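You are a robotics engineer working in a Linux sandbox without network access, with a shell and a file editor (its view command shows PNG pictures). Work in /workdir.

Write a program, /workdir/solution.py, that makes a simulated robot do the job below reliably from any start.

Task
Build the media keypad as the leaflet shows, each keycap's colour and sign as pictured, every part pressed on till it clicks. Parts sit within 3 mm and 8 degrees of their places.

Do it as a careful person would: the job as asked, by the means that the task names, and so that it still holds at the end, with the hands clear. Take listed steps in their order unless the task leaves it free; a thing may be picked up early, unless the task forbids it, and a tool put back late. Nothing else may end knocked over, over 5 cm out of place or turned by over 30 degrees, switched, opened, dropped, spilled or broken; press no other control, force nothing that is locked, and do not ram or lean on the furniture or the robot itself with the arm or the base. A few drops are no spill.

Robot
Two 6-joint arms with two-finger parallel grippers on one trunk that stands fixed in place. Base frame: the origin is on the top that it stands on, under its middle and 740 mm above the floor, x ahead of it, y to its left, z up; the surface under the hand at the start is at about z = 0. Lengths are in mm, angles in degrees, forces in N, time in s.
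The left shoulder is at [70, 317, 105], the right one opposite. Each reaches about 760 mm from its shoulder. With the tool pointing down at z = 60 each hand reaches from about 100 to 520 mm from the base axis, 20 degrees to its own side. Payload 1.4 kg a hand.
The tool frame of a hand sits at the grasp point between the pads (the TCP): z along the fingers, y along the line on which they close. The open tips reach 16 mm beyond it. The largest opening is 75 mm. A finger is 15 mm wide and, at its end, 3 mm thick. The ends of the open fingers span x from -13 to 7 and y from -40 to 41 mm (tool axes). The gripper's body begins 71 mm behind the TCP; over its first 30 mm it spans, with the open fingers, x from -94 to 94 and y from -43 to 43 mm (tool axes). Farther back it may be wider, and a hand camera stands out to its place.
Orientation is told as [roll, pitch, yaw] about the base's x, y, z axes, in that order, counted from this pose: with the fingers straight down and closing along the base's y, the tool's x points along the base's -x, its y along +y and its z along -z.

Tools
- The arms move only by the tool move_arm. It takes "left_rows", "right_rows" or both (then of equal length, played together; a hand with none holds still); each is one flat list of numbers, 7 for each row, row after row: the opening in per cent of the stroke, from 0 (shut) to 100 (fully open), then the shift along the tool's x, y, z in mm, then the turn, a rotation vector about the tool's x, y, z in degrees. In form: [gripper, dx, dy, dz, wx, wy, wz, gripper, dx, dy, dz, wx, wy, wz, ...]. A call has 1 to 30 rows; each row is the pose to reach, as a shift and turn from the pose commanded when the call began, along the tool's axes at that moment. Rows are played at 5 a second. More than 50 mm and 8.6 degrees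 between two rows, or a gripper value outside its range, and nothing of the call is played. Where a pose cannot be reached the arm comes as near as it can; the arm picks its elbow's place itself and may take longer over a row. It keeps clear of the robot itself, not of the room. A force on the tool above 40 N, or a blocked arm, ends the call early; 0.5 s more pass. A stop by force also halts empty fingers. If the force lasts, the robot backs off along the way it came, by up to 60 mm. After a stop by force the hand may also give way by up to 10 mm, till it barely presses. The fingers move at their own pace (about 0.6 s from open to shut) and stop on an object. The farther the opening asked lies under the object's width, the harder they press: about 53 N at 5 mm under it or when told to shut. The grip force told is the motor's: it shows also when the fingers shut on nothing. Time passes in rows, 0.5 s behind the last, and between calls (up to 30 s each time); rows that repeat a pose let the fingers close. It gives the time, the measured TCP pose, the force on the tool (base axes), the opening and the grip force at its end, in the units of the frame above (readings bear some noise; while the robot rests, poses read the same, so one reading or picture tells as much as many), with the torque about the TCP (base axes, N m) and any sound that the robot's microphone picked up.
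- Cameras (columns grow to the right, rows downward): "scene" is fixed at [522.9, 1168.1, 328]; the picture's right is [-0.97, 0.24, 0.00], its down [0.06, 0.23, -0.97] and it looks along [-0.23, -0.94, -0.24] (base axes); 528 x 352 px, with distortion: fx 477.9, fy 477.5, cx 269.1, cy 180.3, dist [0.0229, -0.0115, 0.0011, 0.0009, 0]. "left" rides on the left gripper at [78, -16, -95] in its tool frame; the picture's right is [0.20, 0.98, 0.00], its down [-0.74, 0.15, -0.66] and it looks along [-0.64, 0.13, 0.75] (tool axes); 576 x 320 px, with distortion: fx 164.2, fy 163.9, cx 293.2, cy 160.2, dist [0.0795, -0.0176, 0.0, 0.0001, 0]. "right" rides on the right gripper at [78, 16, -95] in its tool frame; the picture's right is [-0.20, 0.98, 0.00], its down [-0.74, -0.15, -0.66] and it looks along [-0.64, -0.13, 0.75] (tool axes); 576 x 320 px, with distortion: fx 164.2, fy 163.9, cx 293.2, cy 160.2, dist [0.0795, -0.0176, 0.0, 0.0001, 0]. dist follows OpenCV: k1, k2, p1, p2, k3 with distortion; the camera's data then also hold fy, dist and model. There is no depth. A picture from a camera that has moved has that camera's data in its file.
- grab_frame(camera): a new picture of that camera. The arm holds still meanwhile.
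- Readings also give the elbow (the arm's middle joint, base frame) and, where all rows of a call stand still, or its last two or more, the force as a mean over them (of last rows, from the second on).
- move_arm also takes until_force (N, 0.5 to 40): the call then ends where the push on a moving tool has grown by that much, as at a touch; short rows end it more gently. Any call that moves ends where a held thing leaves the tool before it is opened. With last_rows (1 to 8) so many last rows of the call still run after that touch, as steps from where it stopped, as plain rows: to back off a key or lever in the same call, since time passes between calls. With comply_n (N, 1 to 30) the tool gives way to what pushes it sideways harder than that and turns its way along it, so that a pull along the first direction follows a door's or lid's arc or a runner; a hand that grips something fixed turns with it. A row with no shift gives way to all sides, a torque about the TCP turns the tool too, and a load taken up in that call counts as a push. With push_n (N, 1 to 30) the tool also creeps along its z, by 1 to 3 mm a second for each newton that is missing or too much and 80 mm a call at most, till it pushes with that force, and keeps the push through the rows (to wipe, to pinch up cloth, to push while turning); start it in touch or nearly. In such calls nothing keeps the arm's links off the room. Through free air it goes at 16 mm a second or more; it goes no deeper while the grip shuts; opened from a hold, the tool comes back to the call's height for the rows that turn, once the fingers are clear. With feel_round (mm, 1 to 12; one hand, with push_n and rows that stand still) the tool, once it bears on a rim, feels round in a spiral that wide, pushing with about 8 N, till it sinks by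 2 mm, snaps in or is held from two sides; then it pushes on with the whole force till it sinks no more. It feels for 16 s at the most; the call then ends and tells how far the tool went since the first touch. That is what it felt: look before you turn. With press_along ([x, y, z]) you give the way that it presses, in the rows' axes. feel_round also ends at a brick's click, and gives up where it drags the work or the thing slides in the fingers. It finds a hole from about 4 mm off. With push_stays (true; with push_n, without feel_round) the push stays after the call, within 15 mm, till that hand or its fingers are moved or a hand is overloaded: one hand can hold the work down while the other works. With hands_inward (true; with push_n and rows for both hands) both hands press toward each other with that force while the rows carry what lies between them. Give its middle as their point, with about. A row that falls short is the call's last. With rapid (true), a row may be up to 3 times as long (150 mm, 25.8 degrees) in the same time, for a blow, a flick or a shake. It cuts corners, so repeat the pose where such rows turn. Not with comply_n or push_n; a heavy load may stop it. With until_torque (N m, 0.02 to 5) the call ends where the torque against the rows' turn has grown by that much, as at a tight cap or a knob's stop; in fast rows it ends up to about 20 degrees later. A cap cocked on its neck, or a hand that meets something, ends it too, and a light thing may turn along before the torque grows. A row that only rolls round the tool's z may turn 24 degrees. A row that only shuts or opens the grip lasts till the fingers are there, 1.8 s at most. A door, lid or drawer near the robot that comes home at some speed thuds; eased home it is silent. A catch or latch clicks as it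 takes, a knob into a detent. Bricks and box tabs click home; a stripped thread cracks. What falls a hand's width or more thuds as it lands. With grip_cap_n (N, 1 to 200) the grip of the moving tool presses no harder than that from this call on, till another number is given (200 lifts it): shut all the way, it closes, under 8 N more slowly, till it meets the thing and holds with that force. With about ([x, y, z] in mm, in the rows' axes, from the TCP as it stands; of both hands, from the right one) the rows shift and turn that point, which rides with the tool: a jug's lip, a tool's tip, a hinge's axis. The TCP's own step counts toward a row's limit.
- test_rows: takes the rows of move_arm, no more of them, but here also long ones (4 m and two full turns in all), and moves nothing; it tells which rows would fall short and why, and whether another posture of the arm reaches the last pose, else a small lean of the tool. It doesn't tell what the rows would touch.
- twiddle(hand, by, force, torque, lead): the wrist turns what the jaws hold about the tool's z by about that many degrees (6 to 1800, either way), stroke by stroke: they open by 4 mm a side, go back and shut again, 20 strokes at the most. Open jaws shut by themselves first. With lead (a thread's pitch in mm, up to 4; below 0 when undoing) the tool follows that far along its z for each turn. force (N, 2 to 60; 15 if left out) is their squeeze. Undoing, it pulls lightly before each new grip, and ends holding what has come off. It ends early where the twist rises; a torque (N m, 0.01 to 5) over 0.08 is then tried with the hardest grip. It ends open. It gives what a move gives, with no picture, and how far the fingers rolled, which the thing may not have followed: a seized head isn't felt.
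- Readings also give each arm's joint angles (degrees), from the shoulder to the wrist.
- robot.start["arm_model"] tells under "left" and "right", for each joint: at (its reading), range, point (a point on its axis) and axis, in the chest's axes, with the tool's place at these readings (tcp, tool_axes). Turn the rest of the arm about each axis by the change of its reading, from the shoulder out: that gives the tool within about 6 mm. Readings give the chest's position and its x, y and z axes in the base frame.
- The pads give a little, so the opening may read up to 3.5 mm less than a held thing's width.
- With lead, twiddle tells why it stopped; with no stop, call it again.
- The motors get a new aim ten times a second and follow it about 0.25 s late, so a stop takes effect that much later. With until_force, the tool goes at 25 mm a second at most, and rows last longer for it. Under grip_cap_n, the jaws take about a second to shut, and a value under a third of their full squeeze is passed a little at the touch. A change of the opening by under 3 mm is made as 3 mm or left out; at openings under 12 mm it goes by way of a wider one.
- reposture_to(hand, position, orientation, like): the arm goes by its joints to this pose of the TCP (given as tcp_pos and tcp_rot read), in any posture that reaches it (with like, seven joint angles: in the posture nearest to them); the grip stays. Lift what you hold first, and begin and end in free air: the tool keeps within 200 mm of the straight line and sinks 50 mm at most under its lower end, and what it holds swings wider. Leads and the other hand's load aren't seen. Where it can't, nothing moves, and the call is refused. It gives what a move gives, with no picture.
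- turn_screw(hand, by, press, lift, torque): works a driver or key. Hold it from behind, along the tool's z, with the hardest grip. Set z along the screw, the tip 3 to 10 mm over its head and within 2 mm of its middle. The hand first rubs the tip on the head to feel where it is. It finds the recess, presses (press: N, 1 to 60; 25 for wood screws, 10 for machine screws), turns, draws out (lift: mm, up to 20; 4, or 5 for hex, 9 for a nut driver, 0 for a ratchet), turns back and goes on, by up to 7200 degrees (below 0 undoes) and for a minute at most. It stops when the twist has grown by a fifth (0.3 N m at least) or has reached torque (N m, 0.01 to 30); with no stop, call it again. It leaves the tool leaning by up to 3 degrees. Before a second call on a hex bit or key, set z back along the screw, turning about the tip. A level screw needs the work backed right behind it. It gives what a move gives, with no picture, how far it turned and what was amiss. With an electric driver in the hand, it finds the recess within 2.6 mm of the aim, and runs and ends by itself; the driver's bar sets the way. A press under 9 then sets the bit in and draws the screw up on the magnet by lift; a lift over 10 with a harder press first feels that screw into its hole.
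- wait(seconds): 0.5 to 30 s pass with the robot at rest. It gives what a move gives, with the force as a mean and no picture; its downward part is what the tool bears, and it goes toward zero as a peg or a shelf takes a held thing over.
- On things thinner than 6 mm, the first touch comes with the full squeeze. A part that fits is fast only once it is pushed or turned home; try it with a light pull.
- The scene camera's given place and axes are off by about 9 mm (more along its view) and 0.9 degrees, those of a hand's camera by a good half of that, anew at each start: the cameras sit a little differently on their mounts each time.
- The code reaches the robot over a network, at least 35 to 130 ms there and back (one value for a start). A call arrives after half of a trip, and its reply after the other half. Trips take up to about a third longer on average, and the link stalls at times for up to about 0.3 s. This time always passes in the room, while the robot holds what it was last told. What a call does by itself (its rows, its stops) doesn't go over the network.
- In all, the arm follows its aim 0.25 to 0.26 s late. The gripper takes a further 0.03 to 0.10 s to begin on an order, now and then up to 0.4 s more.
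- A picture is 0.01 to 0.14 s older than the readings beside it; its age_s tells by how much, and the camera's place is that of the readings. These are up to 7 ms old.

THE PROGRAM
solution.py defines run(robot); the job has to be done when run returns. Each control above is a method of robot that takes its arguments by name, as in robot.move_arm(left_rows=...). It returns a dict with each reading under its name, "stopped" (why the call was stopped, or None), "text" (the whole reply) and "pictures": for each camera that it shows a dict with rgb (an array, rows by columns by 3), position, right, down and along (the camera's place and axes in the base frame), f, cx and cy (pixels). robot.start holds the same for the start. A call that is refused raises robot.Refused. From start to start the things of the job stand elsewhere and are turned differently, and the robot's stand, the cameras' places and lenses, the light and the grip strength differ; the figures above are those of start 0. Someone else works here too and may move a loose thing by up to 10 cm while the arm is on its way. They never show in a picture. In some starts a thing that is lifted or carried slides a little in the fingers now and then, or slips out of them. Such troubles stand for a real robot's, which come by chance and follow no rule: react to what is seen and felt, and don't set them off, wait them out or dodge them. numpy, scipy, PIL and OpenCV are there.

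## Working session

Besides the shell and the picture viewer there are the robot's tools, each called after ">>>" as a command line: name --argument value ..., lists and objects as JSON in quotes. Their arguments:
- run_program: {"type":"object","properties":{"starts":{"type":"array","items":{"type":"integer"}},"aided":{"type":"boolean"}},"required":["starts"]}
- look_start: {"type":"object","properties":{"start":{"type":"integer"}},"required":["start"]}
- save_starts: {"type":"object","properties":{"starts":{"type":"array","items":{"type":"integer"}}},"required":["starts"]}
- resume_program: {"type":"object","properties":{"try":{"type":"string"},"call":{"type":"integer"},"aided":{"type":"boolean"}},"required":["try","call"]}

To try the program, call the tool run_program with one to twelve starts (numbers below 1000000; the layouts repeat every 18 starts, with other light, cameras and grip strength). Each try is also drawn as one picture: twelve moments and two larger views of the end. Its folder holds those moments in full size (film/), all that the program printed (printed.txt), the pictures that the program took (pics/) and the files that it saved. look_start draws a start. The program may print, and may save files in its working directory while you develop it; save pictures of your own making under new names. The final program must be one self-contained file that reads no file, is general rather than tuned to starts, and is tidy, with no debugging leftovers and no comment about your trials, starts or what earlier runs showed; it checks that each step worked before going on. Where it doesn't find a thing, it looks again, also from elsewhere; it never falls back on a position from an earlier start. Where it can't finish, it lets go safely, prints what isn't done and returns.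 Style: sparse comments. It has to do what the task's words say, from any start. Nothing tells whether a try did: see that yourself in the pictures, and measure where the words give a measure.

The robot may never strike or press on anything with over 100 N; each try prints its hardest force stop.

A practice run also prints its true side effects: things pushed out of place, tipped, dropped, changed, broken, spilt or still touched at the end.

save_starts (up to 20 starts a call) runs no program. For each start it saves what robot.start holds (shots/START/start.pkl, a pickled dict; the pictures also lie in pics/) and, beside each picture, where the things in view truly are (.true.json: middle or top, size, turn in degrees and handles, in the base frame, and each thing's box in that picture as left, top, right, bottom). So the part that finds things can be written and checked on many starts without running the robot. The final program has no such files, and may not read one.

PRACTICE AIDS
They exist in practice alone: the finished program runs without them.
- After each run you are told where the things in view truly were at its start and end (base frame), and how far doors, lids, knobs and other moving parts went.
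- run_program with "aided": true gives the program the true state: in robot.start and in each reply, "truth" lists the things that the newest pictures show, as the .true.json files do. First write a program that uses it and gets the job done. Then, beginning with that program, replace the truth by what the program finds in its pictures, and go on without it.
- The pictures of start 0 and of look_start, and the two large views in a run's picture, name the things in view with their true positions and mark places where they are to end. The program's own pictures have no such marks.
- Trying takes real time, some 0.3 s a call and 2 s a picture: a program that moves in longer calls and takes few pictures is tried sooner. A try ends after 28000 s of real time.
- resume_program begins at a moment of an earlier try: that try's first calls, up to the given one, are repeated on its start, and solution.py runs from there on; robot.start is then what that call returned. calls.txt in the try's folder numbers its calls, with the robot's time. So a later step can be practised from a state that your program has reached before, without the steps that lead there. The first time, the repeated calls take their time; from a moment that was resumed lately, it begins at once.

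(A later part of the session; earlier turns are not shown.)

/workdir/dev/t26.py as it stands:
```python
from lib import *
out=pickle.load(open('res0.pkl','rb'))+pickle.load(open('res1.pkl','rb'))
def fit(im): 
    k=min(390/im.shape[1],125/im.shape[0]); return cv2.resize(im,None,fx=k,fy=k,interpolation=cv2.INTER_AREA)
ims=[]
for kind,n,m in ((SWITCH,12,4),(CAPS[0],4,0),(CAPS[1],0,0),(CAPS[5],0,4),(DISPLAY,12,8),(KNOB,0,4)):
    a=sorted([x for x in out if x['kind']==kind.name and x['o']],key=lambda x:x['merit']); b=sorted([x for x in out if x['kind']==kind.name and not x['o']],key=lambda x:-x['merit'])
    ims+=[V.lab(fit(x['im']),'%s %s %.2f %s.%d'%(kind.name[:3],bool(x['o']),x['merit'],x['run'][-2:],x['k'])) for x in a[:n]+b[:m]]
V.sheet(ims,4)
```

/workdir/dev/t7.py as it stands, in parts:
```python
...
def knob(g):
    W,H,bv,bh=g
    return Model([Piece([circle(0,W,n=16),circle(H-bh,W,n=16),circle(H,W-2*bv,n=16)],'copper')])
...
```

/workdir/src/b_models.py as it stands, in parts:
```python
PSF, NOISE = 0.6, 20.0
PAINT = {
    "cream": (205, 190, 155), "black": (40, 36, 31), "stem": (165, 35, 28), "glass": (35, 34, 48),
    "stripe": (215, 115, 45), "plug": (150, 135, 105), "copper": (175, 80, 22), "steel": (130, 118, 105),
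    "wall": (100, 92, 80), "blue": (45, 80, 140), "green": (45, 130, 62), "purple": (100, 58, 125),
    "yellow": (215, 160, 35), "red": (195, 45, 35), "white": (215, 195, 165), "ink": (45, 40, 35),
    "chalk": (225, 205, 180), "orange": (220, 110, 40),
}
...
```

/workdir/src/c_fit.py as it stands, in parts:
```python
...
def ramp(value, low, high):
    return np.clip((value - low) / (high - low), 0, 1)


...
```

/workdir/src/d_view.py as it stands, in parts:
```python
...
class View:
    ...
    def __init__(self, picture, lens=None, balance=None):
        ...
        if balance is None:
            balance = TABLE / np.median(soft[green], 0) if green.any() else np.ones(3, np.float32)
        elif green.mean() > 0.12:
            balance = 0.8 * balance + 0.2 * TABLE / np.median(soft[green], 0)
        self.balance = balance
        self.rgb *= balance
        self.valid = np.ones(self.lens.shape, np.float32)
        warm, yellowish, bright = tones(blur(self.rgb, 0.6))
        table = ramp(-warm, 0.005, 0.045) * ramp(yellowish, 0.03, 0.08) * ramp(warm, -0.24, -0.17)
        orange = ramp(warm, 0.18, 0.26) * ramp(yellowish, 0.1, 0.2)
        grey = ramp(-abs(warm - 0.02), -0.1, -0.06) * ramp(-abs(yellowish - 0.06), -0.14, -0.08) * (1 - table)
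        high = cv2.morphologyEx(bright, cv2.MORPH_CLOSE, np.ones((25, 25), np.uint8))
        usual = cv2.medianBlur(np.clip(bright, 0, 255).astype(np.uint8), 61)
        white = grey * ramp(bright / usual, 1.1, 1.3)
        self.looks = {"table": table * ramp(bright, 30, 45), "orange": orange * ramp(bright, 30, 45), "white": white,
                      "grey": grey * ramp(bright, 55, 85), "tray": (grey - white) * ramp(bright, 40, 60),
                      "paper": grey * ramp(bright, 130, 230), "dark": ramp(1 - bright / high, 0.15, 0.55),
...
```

```bash
cd /workdir; python - <<'E'
p='src/d_view.py'; s=open(p).read()
s=s.replace("ramp(warm, -0.24, -0.17)","ramp(warm, -0.17, -0.12)")
open(p,'w').write(s)
p='src/b_models.py'; s=open(p).read()
a=s.index('PAINT = {'); b=s.index('}',a)
s=s[:a]+'''PAINT = {
    "cream": (205, 190, 155), "black": (40, 36, 31), "stem": (165, 35, 28), "glass": (35, 34, 48),
    "stripe": (215, 115, 45), "plug": (150, 135, 105), "copper": (185, 92, 22), "blue": (62, 94, 150),
    "green": (52, 118, 58), "purple": (112, 70, 128), "yellow": (205, 160, 34), "red": (165, 44, 36),
    "white": (205, 186, 160), "ink": (45, 40, 35), "chalk": (225, 205, 180),
'''+s[b:]
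open(p,'w').write(s)
E
cat dev/x1.py dev/e6.py; grep -v '^case\|^holder' runs/014_start10/printed.txt | cut -c1-200 | head -60
```

```text
def grasp(a,z,pitch=0): return spin(0,0,a)@shift(0,0,z)@spin(0,pitch,0)@DOWN@shift(-1.85,0,-16)
def up(T,z): return shift(0,0,z)@T
def room(h,T): return h.arm.room(h.joints(T))
def rise(h,z=70):
    for _ in range(2):
        if h.pose[2,3]<z-8: h.go([up(h.pose,z-h.pose[2,3])])
def pick(h,m,P,G,opening,slack):
    rise(h); h.opening=opening; h.go([P@G@shift(0,0,-45)],rest=1); v=h.look()
    P=min((Fit(m,[v],shift(a,b,0)@P,slack,((2,8),(1,8)),prior=P,around=P) for a in (-7,0,7) for b in (-7,0,7)),key=lambda f:f.cost).pose
    for d in (16,0):
        h.go([P@G@shift(0,0,-d)]); h.settle(P@G@shift(0,0,-d),1,1.5,2); v=h.look(); f=Fit(m,[v],P,np.minimum(slack,2),((1,10),)); print(' part',offset(f.pose,P),'%.0f'%f.misfit,'free',offset(Fit(m,[v],f.pose,(3,2),((1,10),)).pose,f.pose)); P=f.pose
    h.settle(P@G,0.8,0.8,4); h.grip(0); say(h,'grip'); v=h.look(); held=inverse(h.pose)@P; held[1,3]=0
    R=G[:3,:3].T; held[:3,:3]=turn((0,turn_vector(held[:3,:3]@R.T)[1],0))@R
    f=Fit(m,[v],v.hand@held,np.array([3,3,.1,.3,.3,3]),((1,12),)); print(' gripped',offset(inverse(v.hand)@f.pose,held),'%.0f'%f.misfit)
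    held[0,3]=(inverse(v.hand)@f.pose)[0,3]
    h.go([h.pose@shift(0,0,-30)],rest=1); v=h.look(); f=Fit(m,[v],v.hand@held,np.array([3,3,.1,.3,.3,3]),((1,12),)); print(' held',offset(inverse(v.hand)@f.pose,held),'%.0f'%f.misfit,held[:3,3])
    rise(h); return held
class Job:
    def __init__(s,h,case): s.h,s.case,s.extra=h,case,[]
    def see(s,hide=None,learn=False):
        v=s.h.look()
        if hide: v.hide(hide[0].pieces,v.hand@hide[1])
        T=flat(s.case); T[2,3]=CASE_HEIGHT; f=Fit(case_model(s.extra),[v],s.case,(3,3,.3,.15,.15,2),((2,5),(1,8)),prior=T); d=offset(f.pose,s.case); s.case=f.pose; return v,d,f
    def status(s,tag,m,held,home):
        say(s.h,tag); v,d,c=s.see((m,held)); print('      in home',offset(inverse(s.case@home)@v.hand@held,np.eye(4)),'case',d[[0,1,2,5]],'%.0f'%c.misfit)
    def attempt(s,m,held,home,above,off,depth=3):
        h=s.h; goal=lambda z: s.case@shift(off[0],off[1],z)@home@inverse(held)
        h.go([goal(above+8),goal(above+1.5)]); v,d,c=s.see((m,held)); h.settle(goal(above+1.5),.4,1,8)
        print('--- attempt',off,'start',offset(inverse(s.case@home)@h.pose@held,np.eye(4)))
        h.go([goal(-depth)],stride=4,rest=1); s.status('down',m,held,home)
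    def push(s,m,held,home,F):
        for f in F: raw(s.h,[(0,0,0)]*5,push_n=f); s.status('push%d'%f,m,held,home)
    def relax(s):
        raw(s.h,[(0,0,0)]*8,push_n=1); say(s.h,'relax')
def begin(robot):
    h=Hand(robot); case=tpose(truth(robot,'keypad case')[0],CASE_HEIGHT)
    h.go([shift(case[0,3]-20,case[1,3]+60,110)@DOWN],rest=1); h.find_fingers()
    case=calib(h,'case',case,((0,10,80),(70,0,60),(-70,15,60),(0,-10,45)))
    calib(h,'holder',tpose((truth(robot,'switch holder')+[dict(centre=(495,467),yaw=-135)])[0],12),((0,20,80),(-50,25,60),(50,25,60)))
    h.map=h.gauge.mark('case')@inverse(tpose(truth(robot,'keypad case')[0],CASE_HEIGHT)); h.map[2,3]=0
    return h,Job(h,h.gauge.mark('case'))
def bestgrasp(h,P,z,opening,blocks,pitches=(0,)):
    o=[(min(gap(blocks,place(P@grasp(a,z,p),fingers_at(opening,15))),5)+min(room(h,P@grasp(a,z,p)),8),a,p) for a in (0,90,180,270) for p in pitches]
    print('grasps',[(round(x[0],1),)+x[1:] for x in o]); return max(o)[1:]
def press(h,job,T,F,z=12):
    h.grip(0); rise(h,60); goal=lambda z: job.case@T@shift(0,0,z)@G0
    G0=max([grasp(a,0) for a in (0,90,180,270)],key=lambda G:-norm(offset(job.case@T@G,h.pose)[3:]))
    h.go([goal(z+10),goal(z+2)]); h.settle(goal(z+2),.8,1.5,4)
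    for f in F:
        raw(h,[(0,0,0)]*8,push_n=f); say(h,'press%d'%f); print('   tip',place(inverse(job.case@T)@h.pose,(1.85,0,16))); h.look()
    job.relax(); rise(h,55); h.grip(26)
def tell(h,*names):
    o=h.robot.log[-1][2] if h.robot.log[-1][0]=='grab_frame' else h.robot.grab_frame(camera='left')
    for t in o['truth']:
        if any(n in t['name'] for n in names) and norm(np.array(t['centre'][:2])-h.pose[:2,3])<30: print('   TRUTH',t['name'],t['centre'],t['yaw'],t['tilt'],t['foot_top_z'])
def work(robot):
    h,job=begin(robot); sm=switch_model(); SL=np.array([6,6,.2,.3,.3,8])
    blocks=[Block(h.gauge.mark('holder'),(-102,-50,-12),(102,50,0))]
    S=sorted(truth(robot,'key switch'),key=lambda o:norm(np.array(o['centre'])-h.arm.root))
    for k in (0,1):
        P=h.map@tpose(S[k],6.2); a,p=bestgrasp(h,P,0,24,blocks); P=P@spin(0,0,a); G=grasp(0,0)
        held=pick(h,sm,P,G,24,SL)
        if h.width<12: h.grip(24); continue
        home=max([shift(*HOLES[k],0)@spin(0,0,a) for a in (0,180)],key=lambda T:room(h,job.case@T@inverse(held)))
        h.go([up(job.case@home@inverse(held),35)])
        if k==1:
            for off in ((2.8,0),(0,2.8),(-2,0)): job.attempt(sm,held,home,6.2,off,0)
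        job.attempt(sm,held,home,6.2,(0,0)); tell(h,'switch')
        if place(inverse(job.case@home)@h.pose@held,(0,0,0))[2]>4: raw(h,[(0,0,0)]*3,push_n=10,feel_round=4); job.status('feel',sm,held,home)
        for f in (6,12,18,24,30): job.push(sm,held,home,(f,)); tell(h,'switch')
        job.relax(); h.grip(24); say(h,'open'); rise(h,55)
        v,d,c=job.see(); tell(h,'switch')
        press(h,job,home,(5,15,30),10); tell(h,'switch')
        job.extra+=[p.moved(home) for p in sm.pieces[1:]]
    m=cap_model('blue'); P=h.map@tpose(truth(robot,'blue keycap')[0],4); home=shift(*HOLES[0],6.5)
    G=max([grasp(a,1.5) for a in (0,180)],key=lambda G:min(room(h,P@G),room(h,job.case@home@G)))
    held=pick(h,m,P,G,32,SL); h.go([up(job.case@home@inverse(held),35)])
    for off in ((3,0),(0,2),(-2,0),(1.2,0),(0,0)): job.attempt(m,held,home,4,off,6); tell(h,'keycap')
    for f in (6,12,18,24,30): job.push(m,held,home,(f,)); tell(h,'keycap')
    job.relax(); h.grip(26); say(h,'open'); rise(h,55); tell(h,'keycap')
    press(h,job,home,(5,15,30),12); tell(h,'keycap')
grasps [(-52.4, 0, 0), (11.1, 90, 0), (9.8, 180, 0), (13, 270, 0)]
 part [ 0.09  0.33  0.03 -0.11 -0.13  0.03] 12 free [ 0.15 -0.01 -0.12 -1.2  -2.24 -0.66]
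 part [ 0.2  -0.05  0.13 -0.35 -0.25 -1.19] 17 free [ 0.87 -0.82  0.95 -3.37 -3.83 -0.67]
[27] grip: pos [395.44 455.06  22.32] F [1.2, -0.4, 0.3] w 14.6 g 53.4  []
 gripped [ 0.21  0.23 -0.02 -0.02  0.37 -1.11] 18
 held [ 0.17  0.15 -0.08 -0.03  0.66  0.52] 20 [ 1.72  0.   16.22]
--- attempt (0, 0) start [ 0.22  0.15  7.3  -0.26 -0.09  0.16]
[37] down: pos [287.   283.13  33.68] F [1.2, 1.2, 6.6] w 14.6 g 53.5  []
      in home [ 0.92 -0.19  1.11 -0.35 -0.13  0.27] case [ 0.33 -0.48 -0.11 -0.23] 7
   TRUTH key switch [272.0, 280.0, 21.0] 148.0 1 [13.0, 30.0]
[39] push6: pos [287.1  283.13  33.69] F [-0.1, 2.0, 7.2] w 14.6 g 53.6  []
      in home [ 0.91 -0.18  1.15 -0.34 -0.11  0.22] case [-0.    0.03 -0.13  0.06] 7
   TRUTH key switch [272.0, 280.0, 21.0] 148.0 1 [13.0, 30.0]
[41] push12: pos [287.06 283.09  33.49] F [1.0, 1.6, 11.3] w 14.6 g 54.1  []
      in home [ 0.9  -0.18  1.12 -0.36 -0.13  0.24] case [ 0.08 -0.03 -0.08 -0.03] 7
   TRUTH key switch [272.0, 280.0, 21.0] 148.0 1 [13.0, 30.0]
[43] push18: pos [287.07 283.09  33.39] F [1.1, 2.0, 18.2] w 14.6 g 53.8  []
      in home [ 0.91 -0.16  1.1  -0.38 -0.12  0.23] case [ 0.04 -0.01 -0.09  0.02] 7
   TRUTH key switch [272.0, 280.0, 21.0] 148.0 1 [13.0, 30.0]
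[45] push24: pos [287.08 283.09  33.23] F [1.2, 3.7, 24.1] w 14.6 g 54.1  []
      in home [ 0.97 -0.2   0.99 -0.66 -0.31  0.26] case [ 0.08 -0.13  0.33 -0.05] 7
   TRUTH key switch [272.0, 280.0, 21.0] 148.0 1 [13.0, 30.0]
[47] push30: pos [284.63 282.59  31.  ] F [-0.9, 3.7, 28.6] w 14.6 g 54.4  []
      in home [ 1.34 -0.36  0.69 -0.57 -0.4   0.37] case [-2.91 -0.85 -2.69 -0.18] 7
   TRUTH key switch [272.0, 279.0, 21.0] 148.0 1 [13.0, 30.0]
[49] relax: pos [286.64 282.67  33.95] F [-1.0, 0.2, 1.9] w 14.6 g 53.9  []
[50] open: pos [288.57 282.37  34.06] F [-0.7, 0.5, 3.6] w 24.5 g 0.1  []
   TRUTH key switch [272.0, 280.0, 20.0] 148.0 0 [12.0, 28.0]
[56] press5: pos [285.07 282.82  45.  ] F [0.6, 1.1, 6.9] w 0.0 g 42.2  []
   tip [-0.04  0.49 12.21]
[58] press15: pos [284.98 282.9   43.19] F [0.0, 1.7, 16.0] w 0.0 g 41.4  ['heard: snap']
   tip [-0.02  0.62 10.4 ]
[60] press30: pos [282.53 282.02  39.89] F [-0.9, 3.1, 28.5] w 0.0 g 41.3  []
   tip [-2.11  2.19  7.11]
[62] relax: pos [284.72 282.57  43.83] F [-1.6, 1.8, 3.9] w 0.0 g 42.2  []
   TRUTH key switch [272.0, 279.0, 19.0] 147.0 0 [11.0, 27.0]
grasps [(13, 0, 0), (10.3, 90, 0), (11.0, 180, 0), (-34.8, 270, 0)]
 part [-0.65 -0.38  0.   -0.08  0.07 -0.96] 10 free [ 0.03  0.08  0.09 -3.27  2.78 -1.  ]
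 part [ 1.42 -1.17  0.01 -0.1   0.09 -0.86] 10 free [ 0.56  0.53  1.68 -3.59  2.94 -0.77]
[81] grip: pos [446.48 363.9   51.51] F [0.5, -0.3, 1.6] w 0.0 g 41.4  []
 gripped [-0.66  1.12 -0.01 -0.06 -0.11 14.62] 11
 held [-1.05 -3.46 -0.03  0.05  0.04 -3.9 ] 11 [ 6.79  0.   45.44]
 part [-0.12 -0.32 -0.14 -0.11  0.06 -0.06] 14 free [-0.45 -0.88 -1.27 -1.03  0.12  0.24]
 part [ 0.55  0.41 -0.34 -0.   -0.02  0.52] 17 free [-0.72 -1.33 -2.15  0.29 -0.91 -0.01]
[98] grip: pos [192.09 172.57  20.86] F [0.3, -2.0, 7.7] w 17.0 g 54.4  []
 gripped [ 1.36 -0.15  0.05  0.03  0.12 -1.14] 23
 held [ 0.16 -0.18  0.06  0.09  0.11 -1.03] 22 [ 3.18  0.   17.67]
--- attempt (3, 0) start [ 3.04  0.29  4.77 -0.19 -0.02 -0.25]
[108] down: pos [288.15 286.38  43.93] F [0.2, 1.9, 9.8] w 17.0 g 54.2  []
      in home [ 3.31  0.6   2.91 -0.28 -0.29 -0.19] case [ 0.15 -0.22 -0.28 -0.05] 8
   TRUTH blue keycap [273.0, 282.0, 32.0] 59.0 2 [27.0, 37.0]
--- attempt (0, 2) start [-0.03  2.2   4.76 -0.57 -1.36  0.32]
[120] down: pos [286.05 284.22  41.14] F [-1.3, 1.0, 8.4] w 17.0 g 54.2  []
      in home [ 0.22  0.11  0.35 -0.87 -0.28  0.83] case [-0.5   0.37  0.1  -0.46] 7
   TRUTH blue keycap [271.0, 280.0, 29.0] 59.0 2 [24.0, 34.0]
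--- attempt (-2, 0) start [-1.3  -0.77  5.53  1.28 -0.4   0.01]
[132] down: pos [285.32 282.87  41.41] F [0.9, 1.3, 5.1] w 17.0 g 53.6  []
      in home [-0.09  0.09  0.56 -0.4  -0.72 -0.13] case [ 0.19 -0.45 -0.22  0.3 ] 7
   TRUTH blue keycap [270.0, 279.0, 29.0] 58.0 2 [24.0, 35.0]
--- attempt (1.2, 0) start [ 1.45 -0.17  6.11  0.7   1.55 -0.2 ]
```

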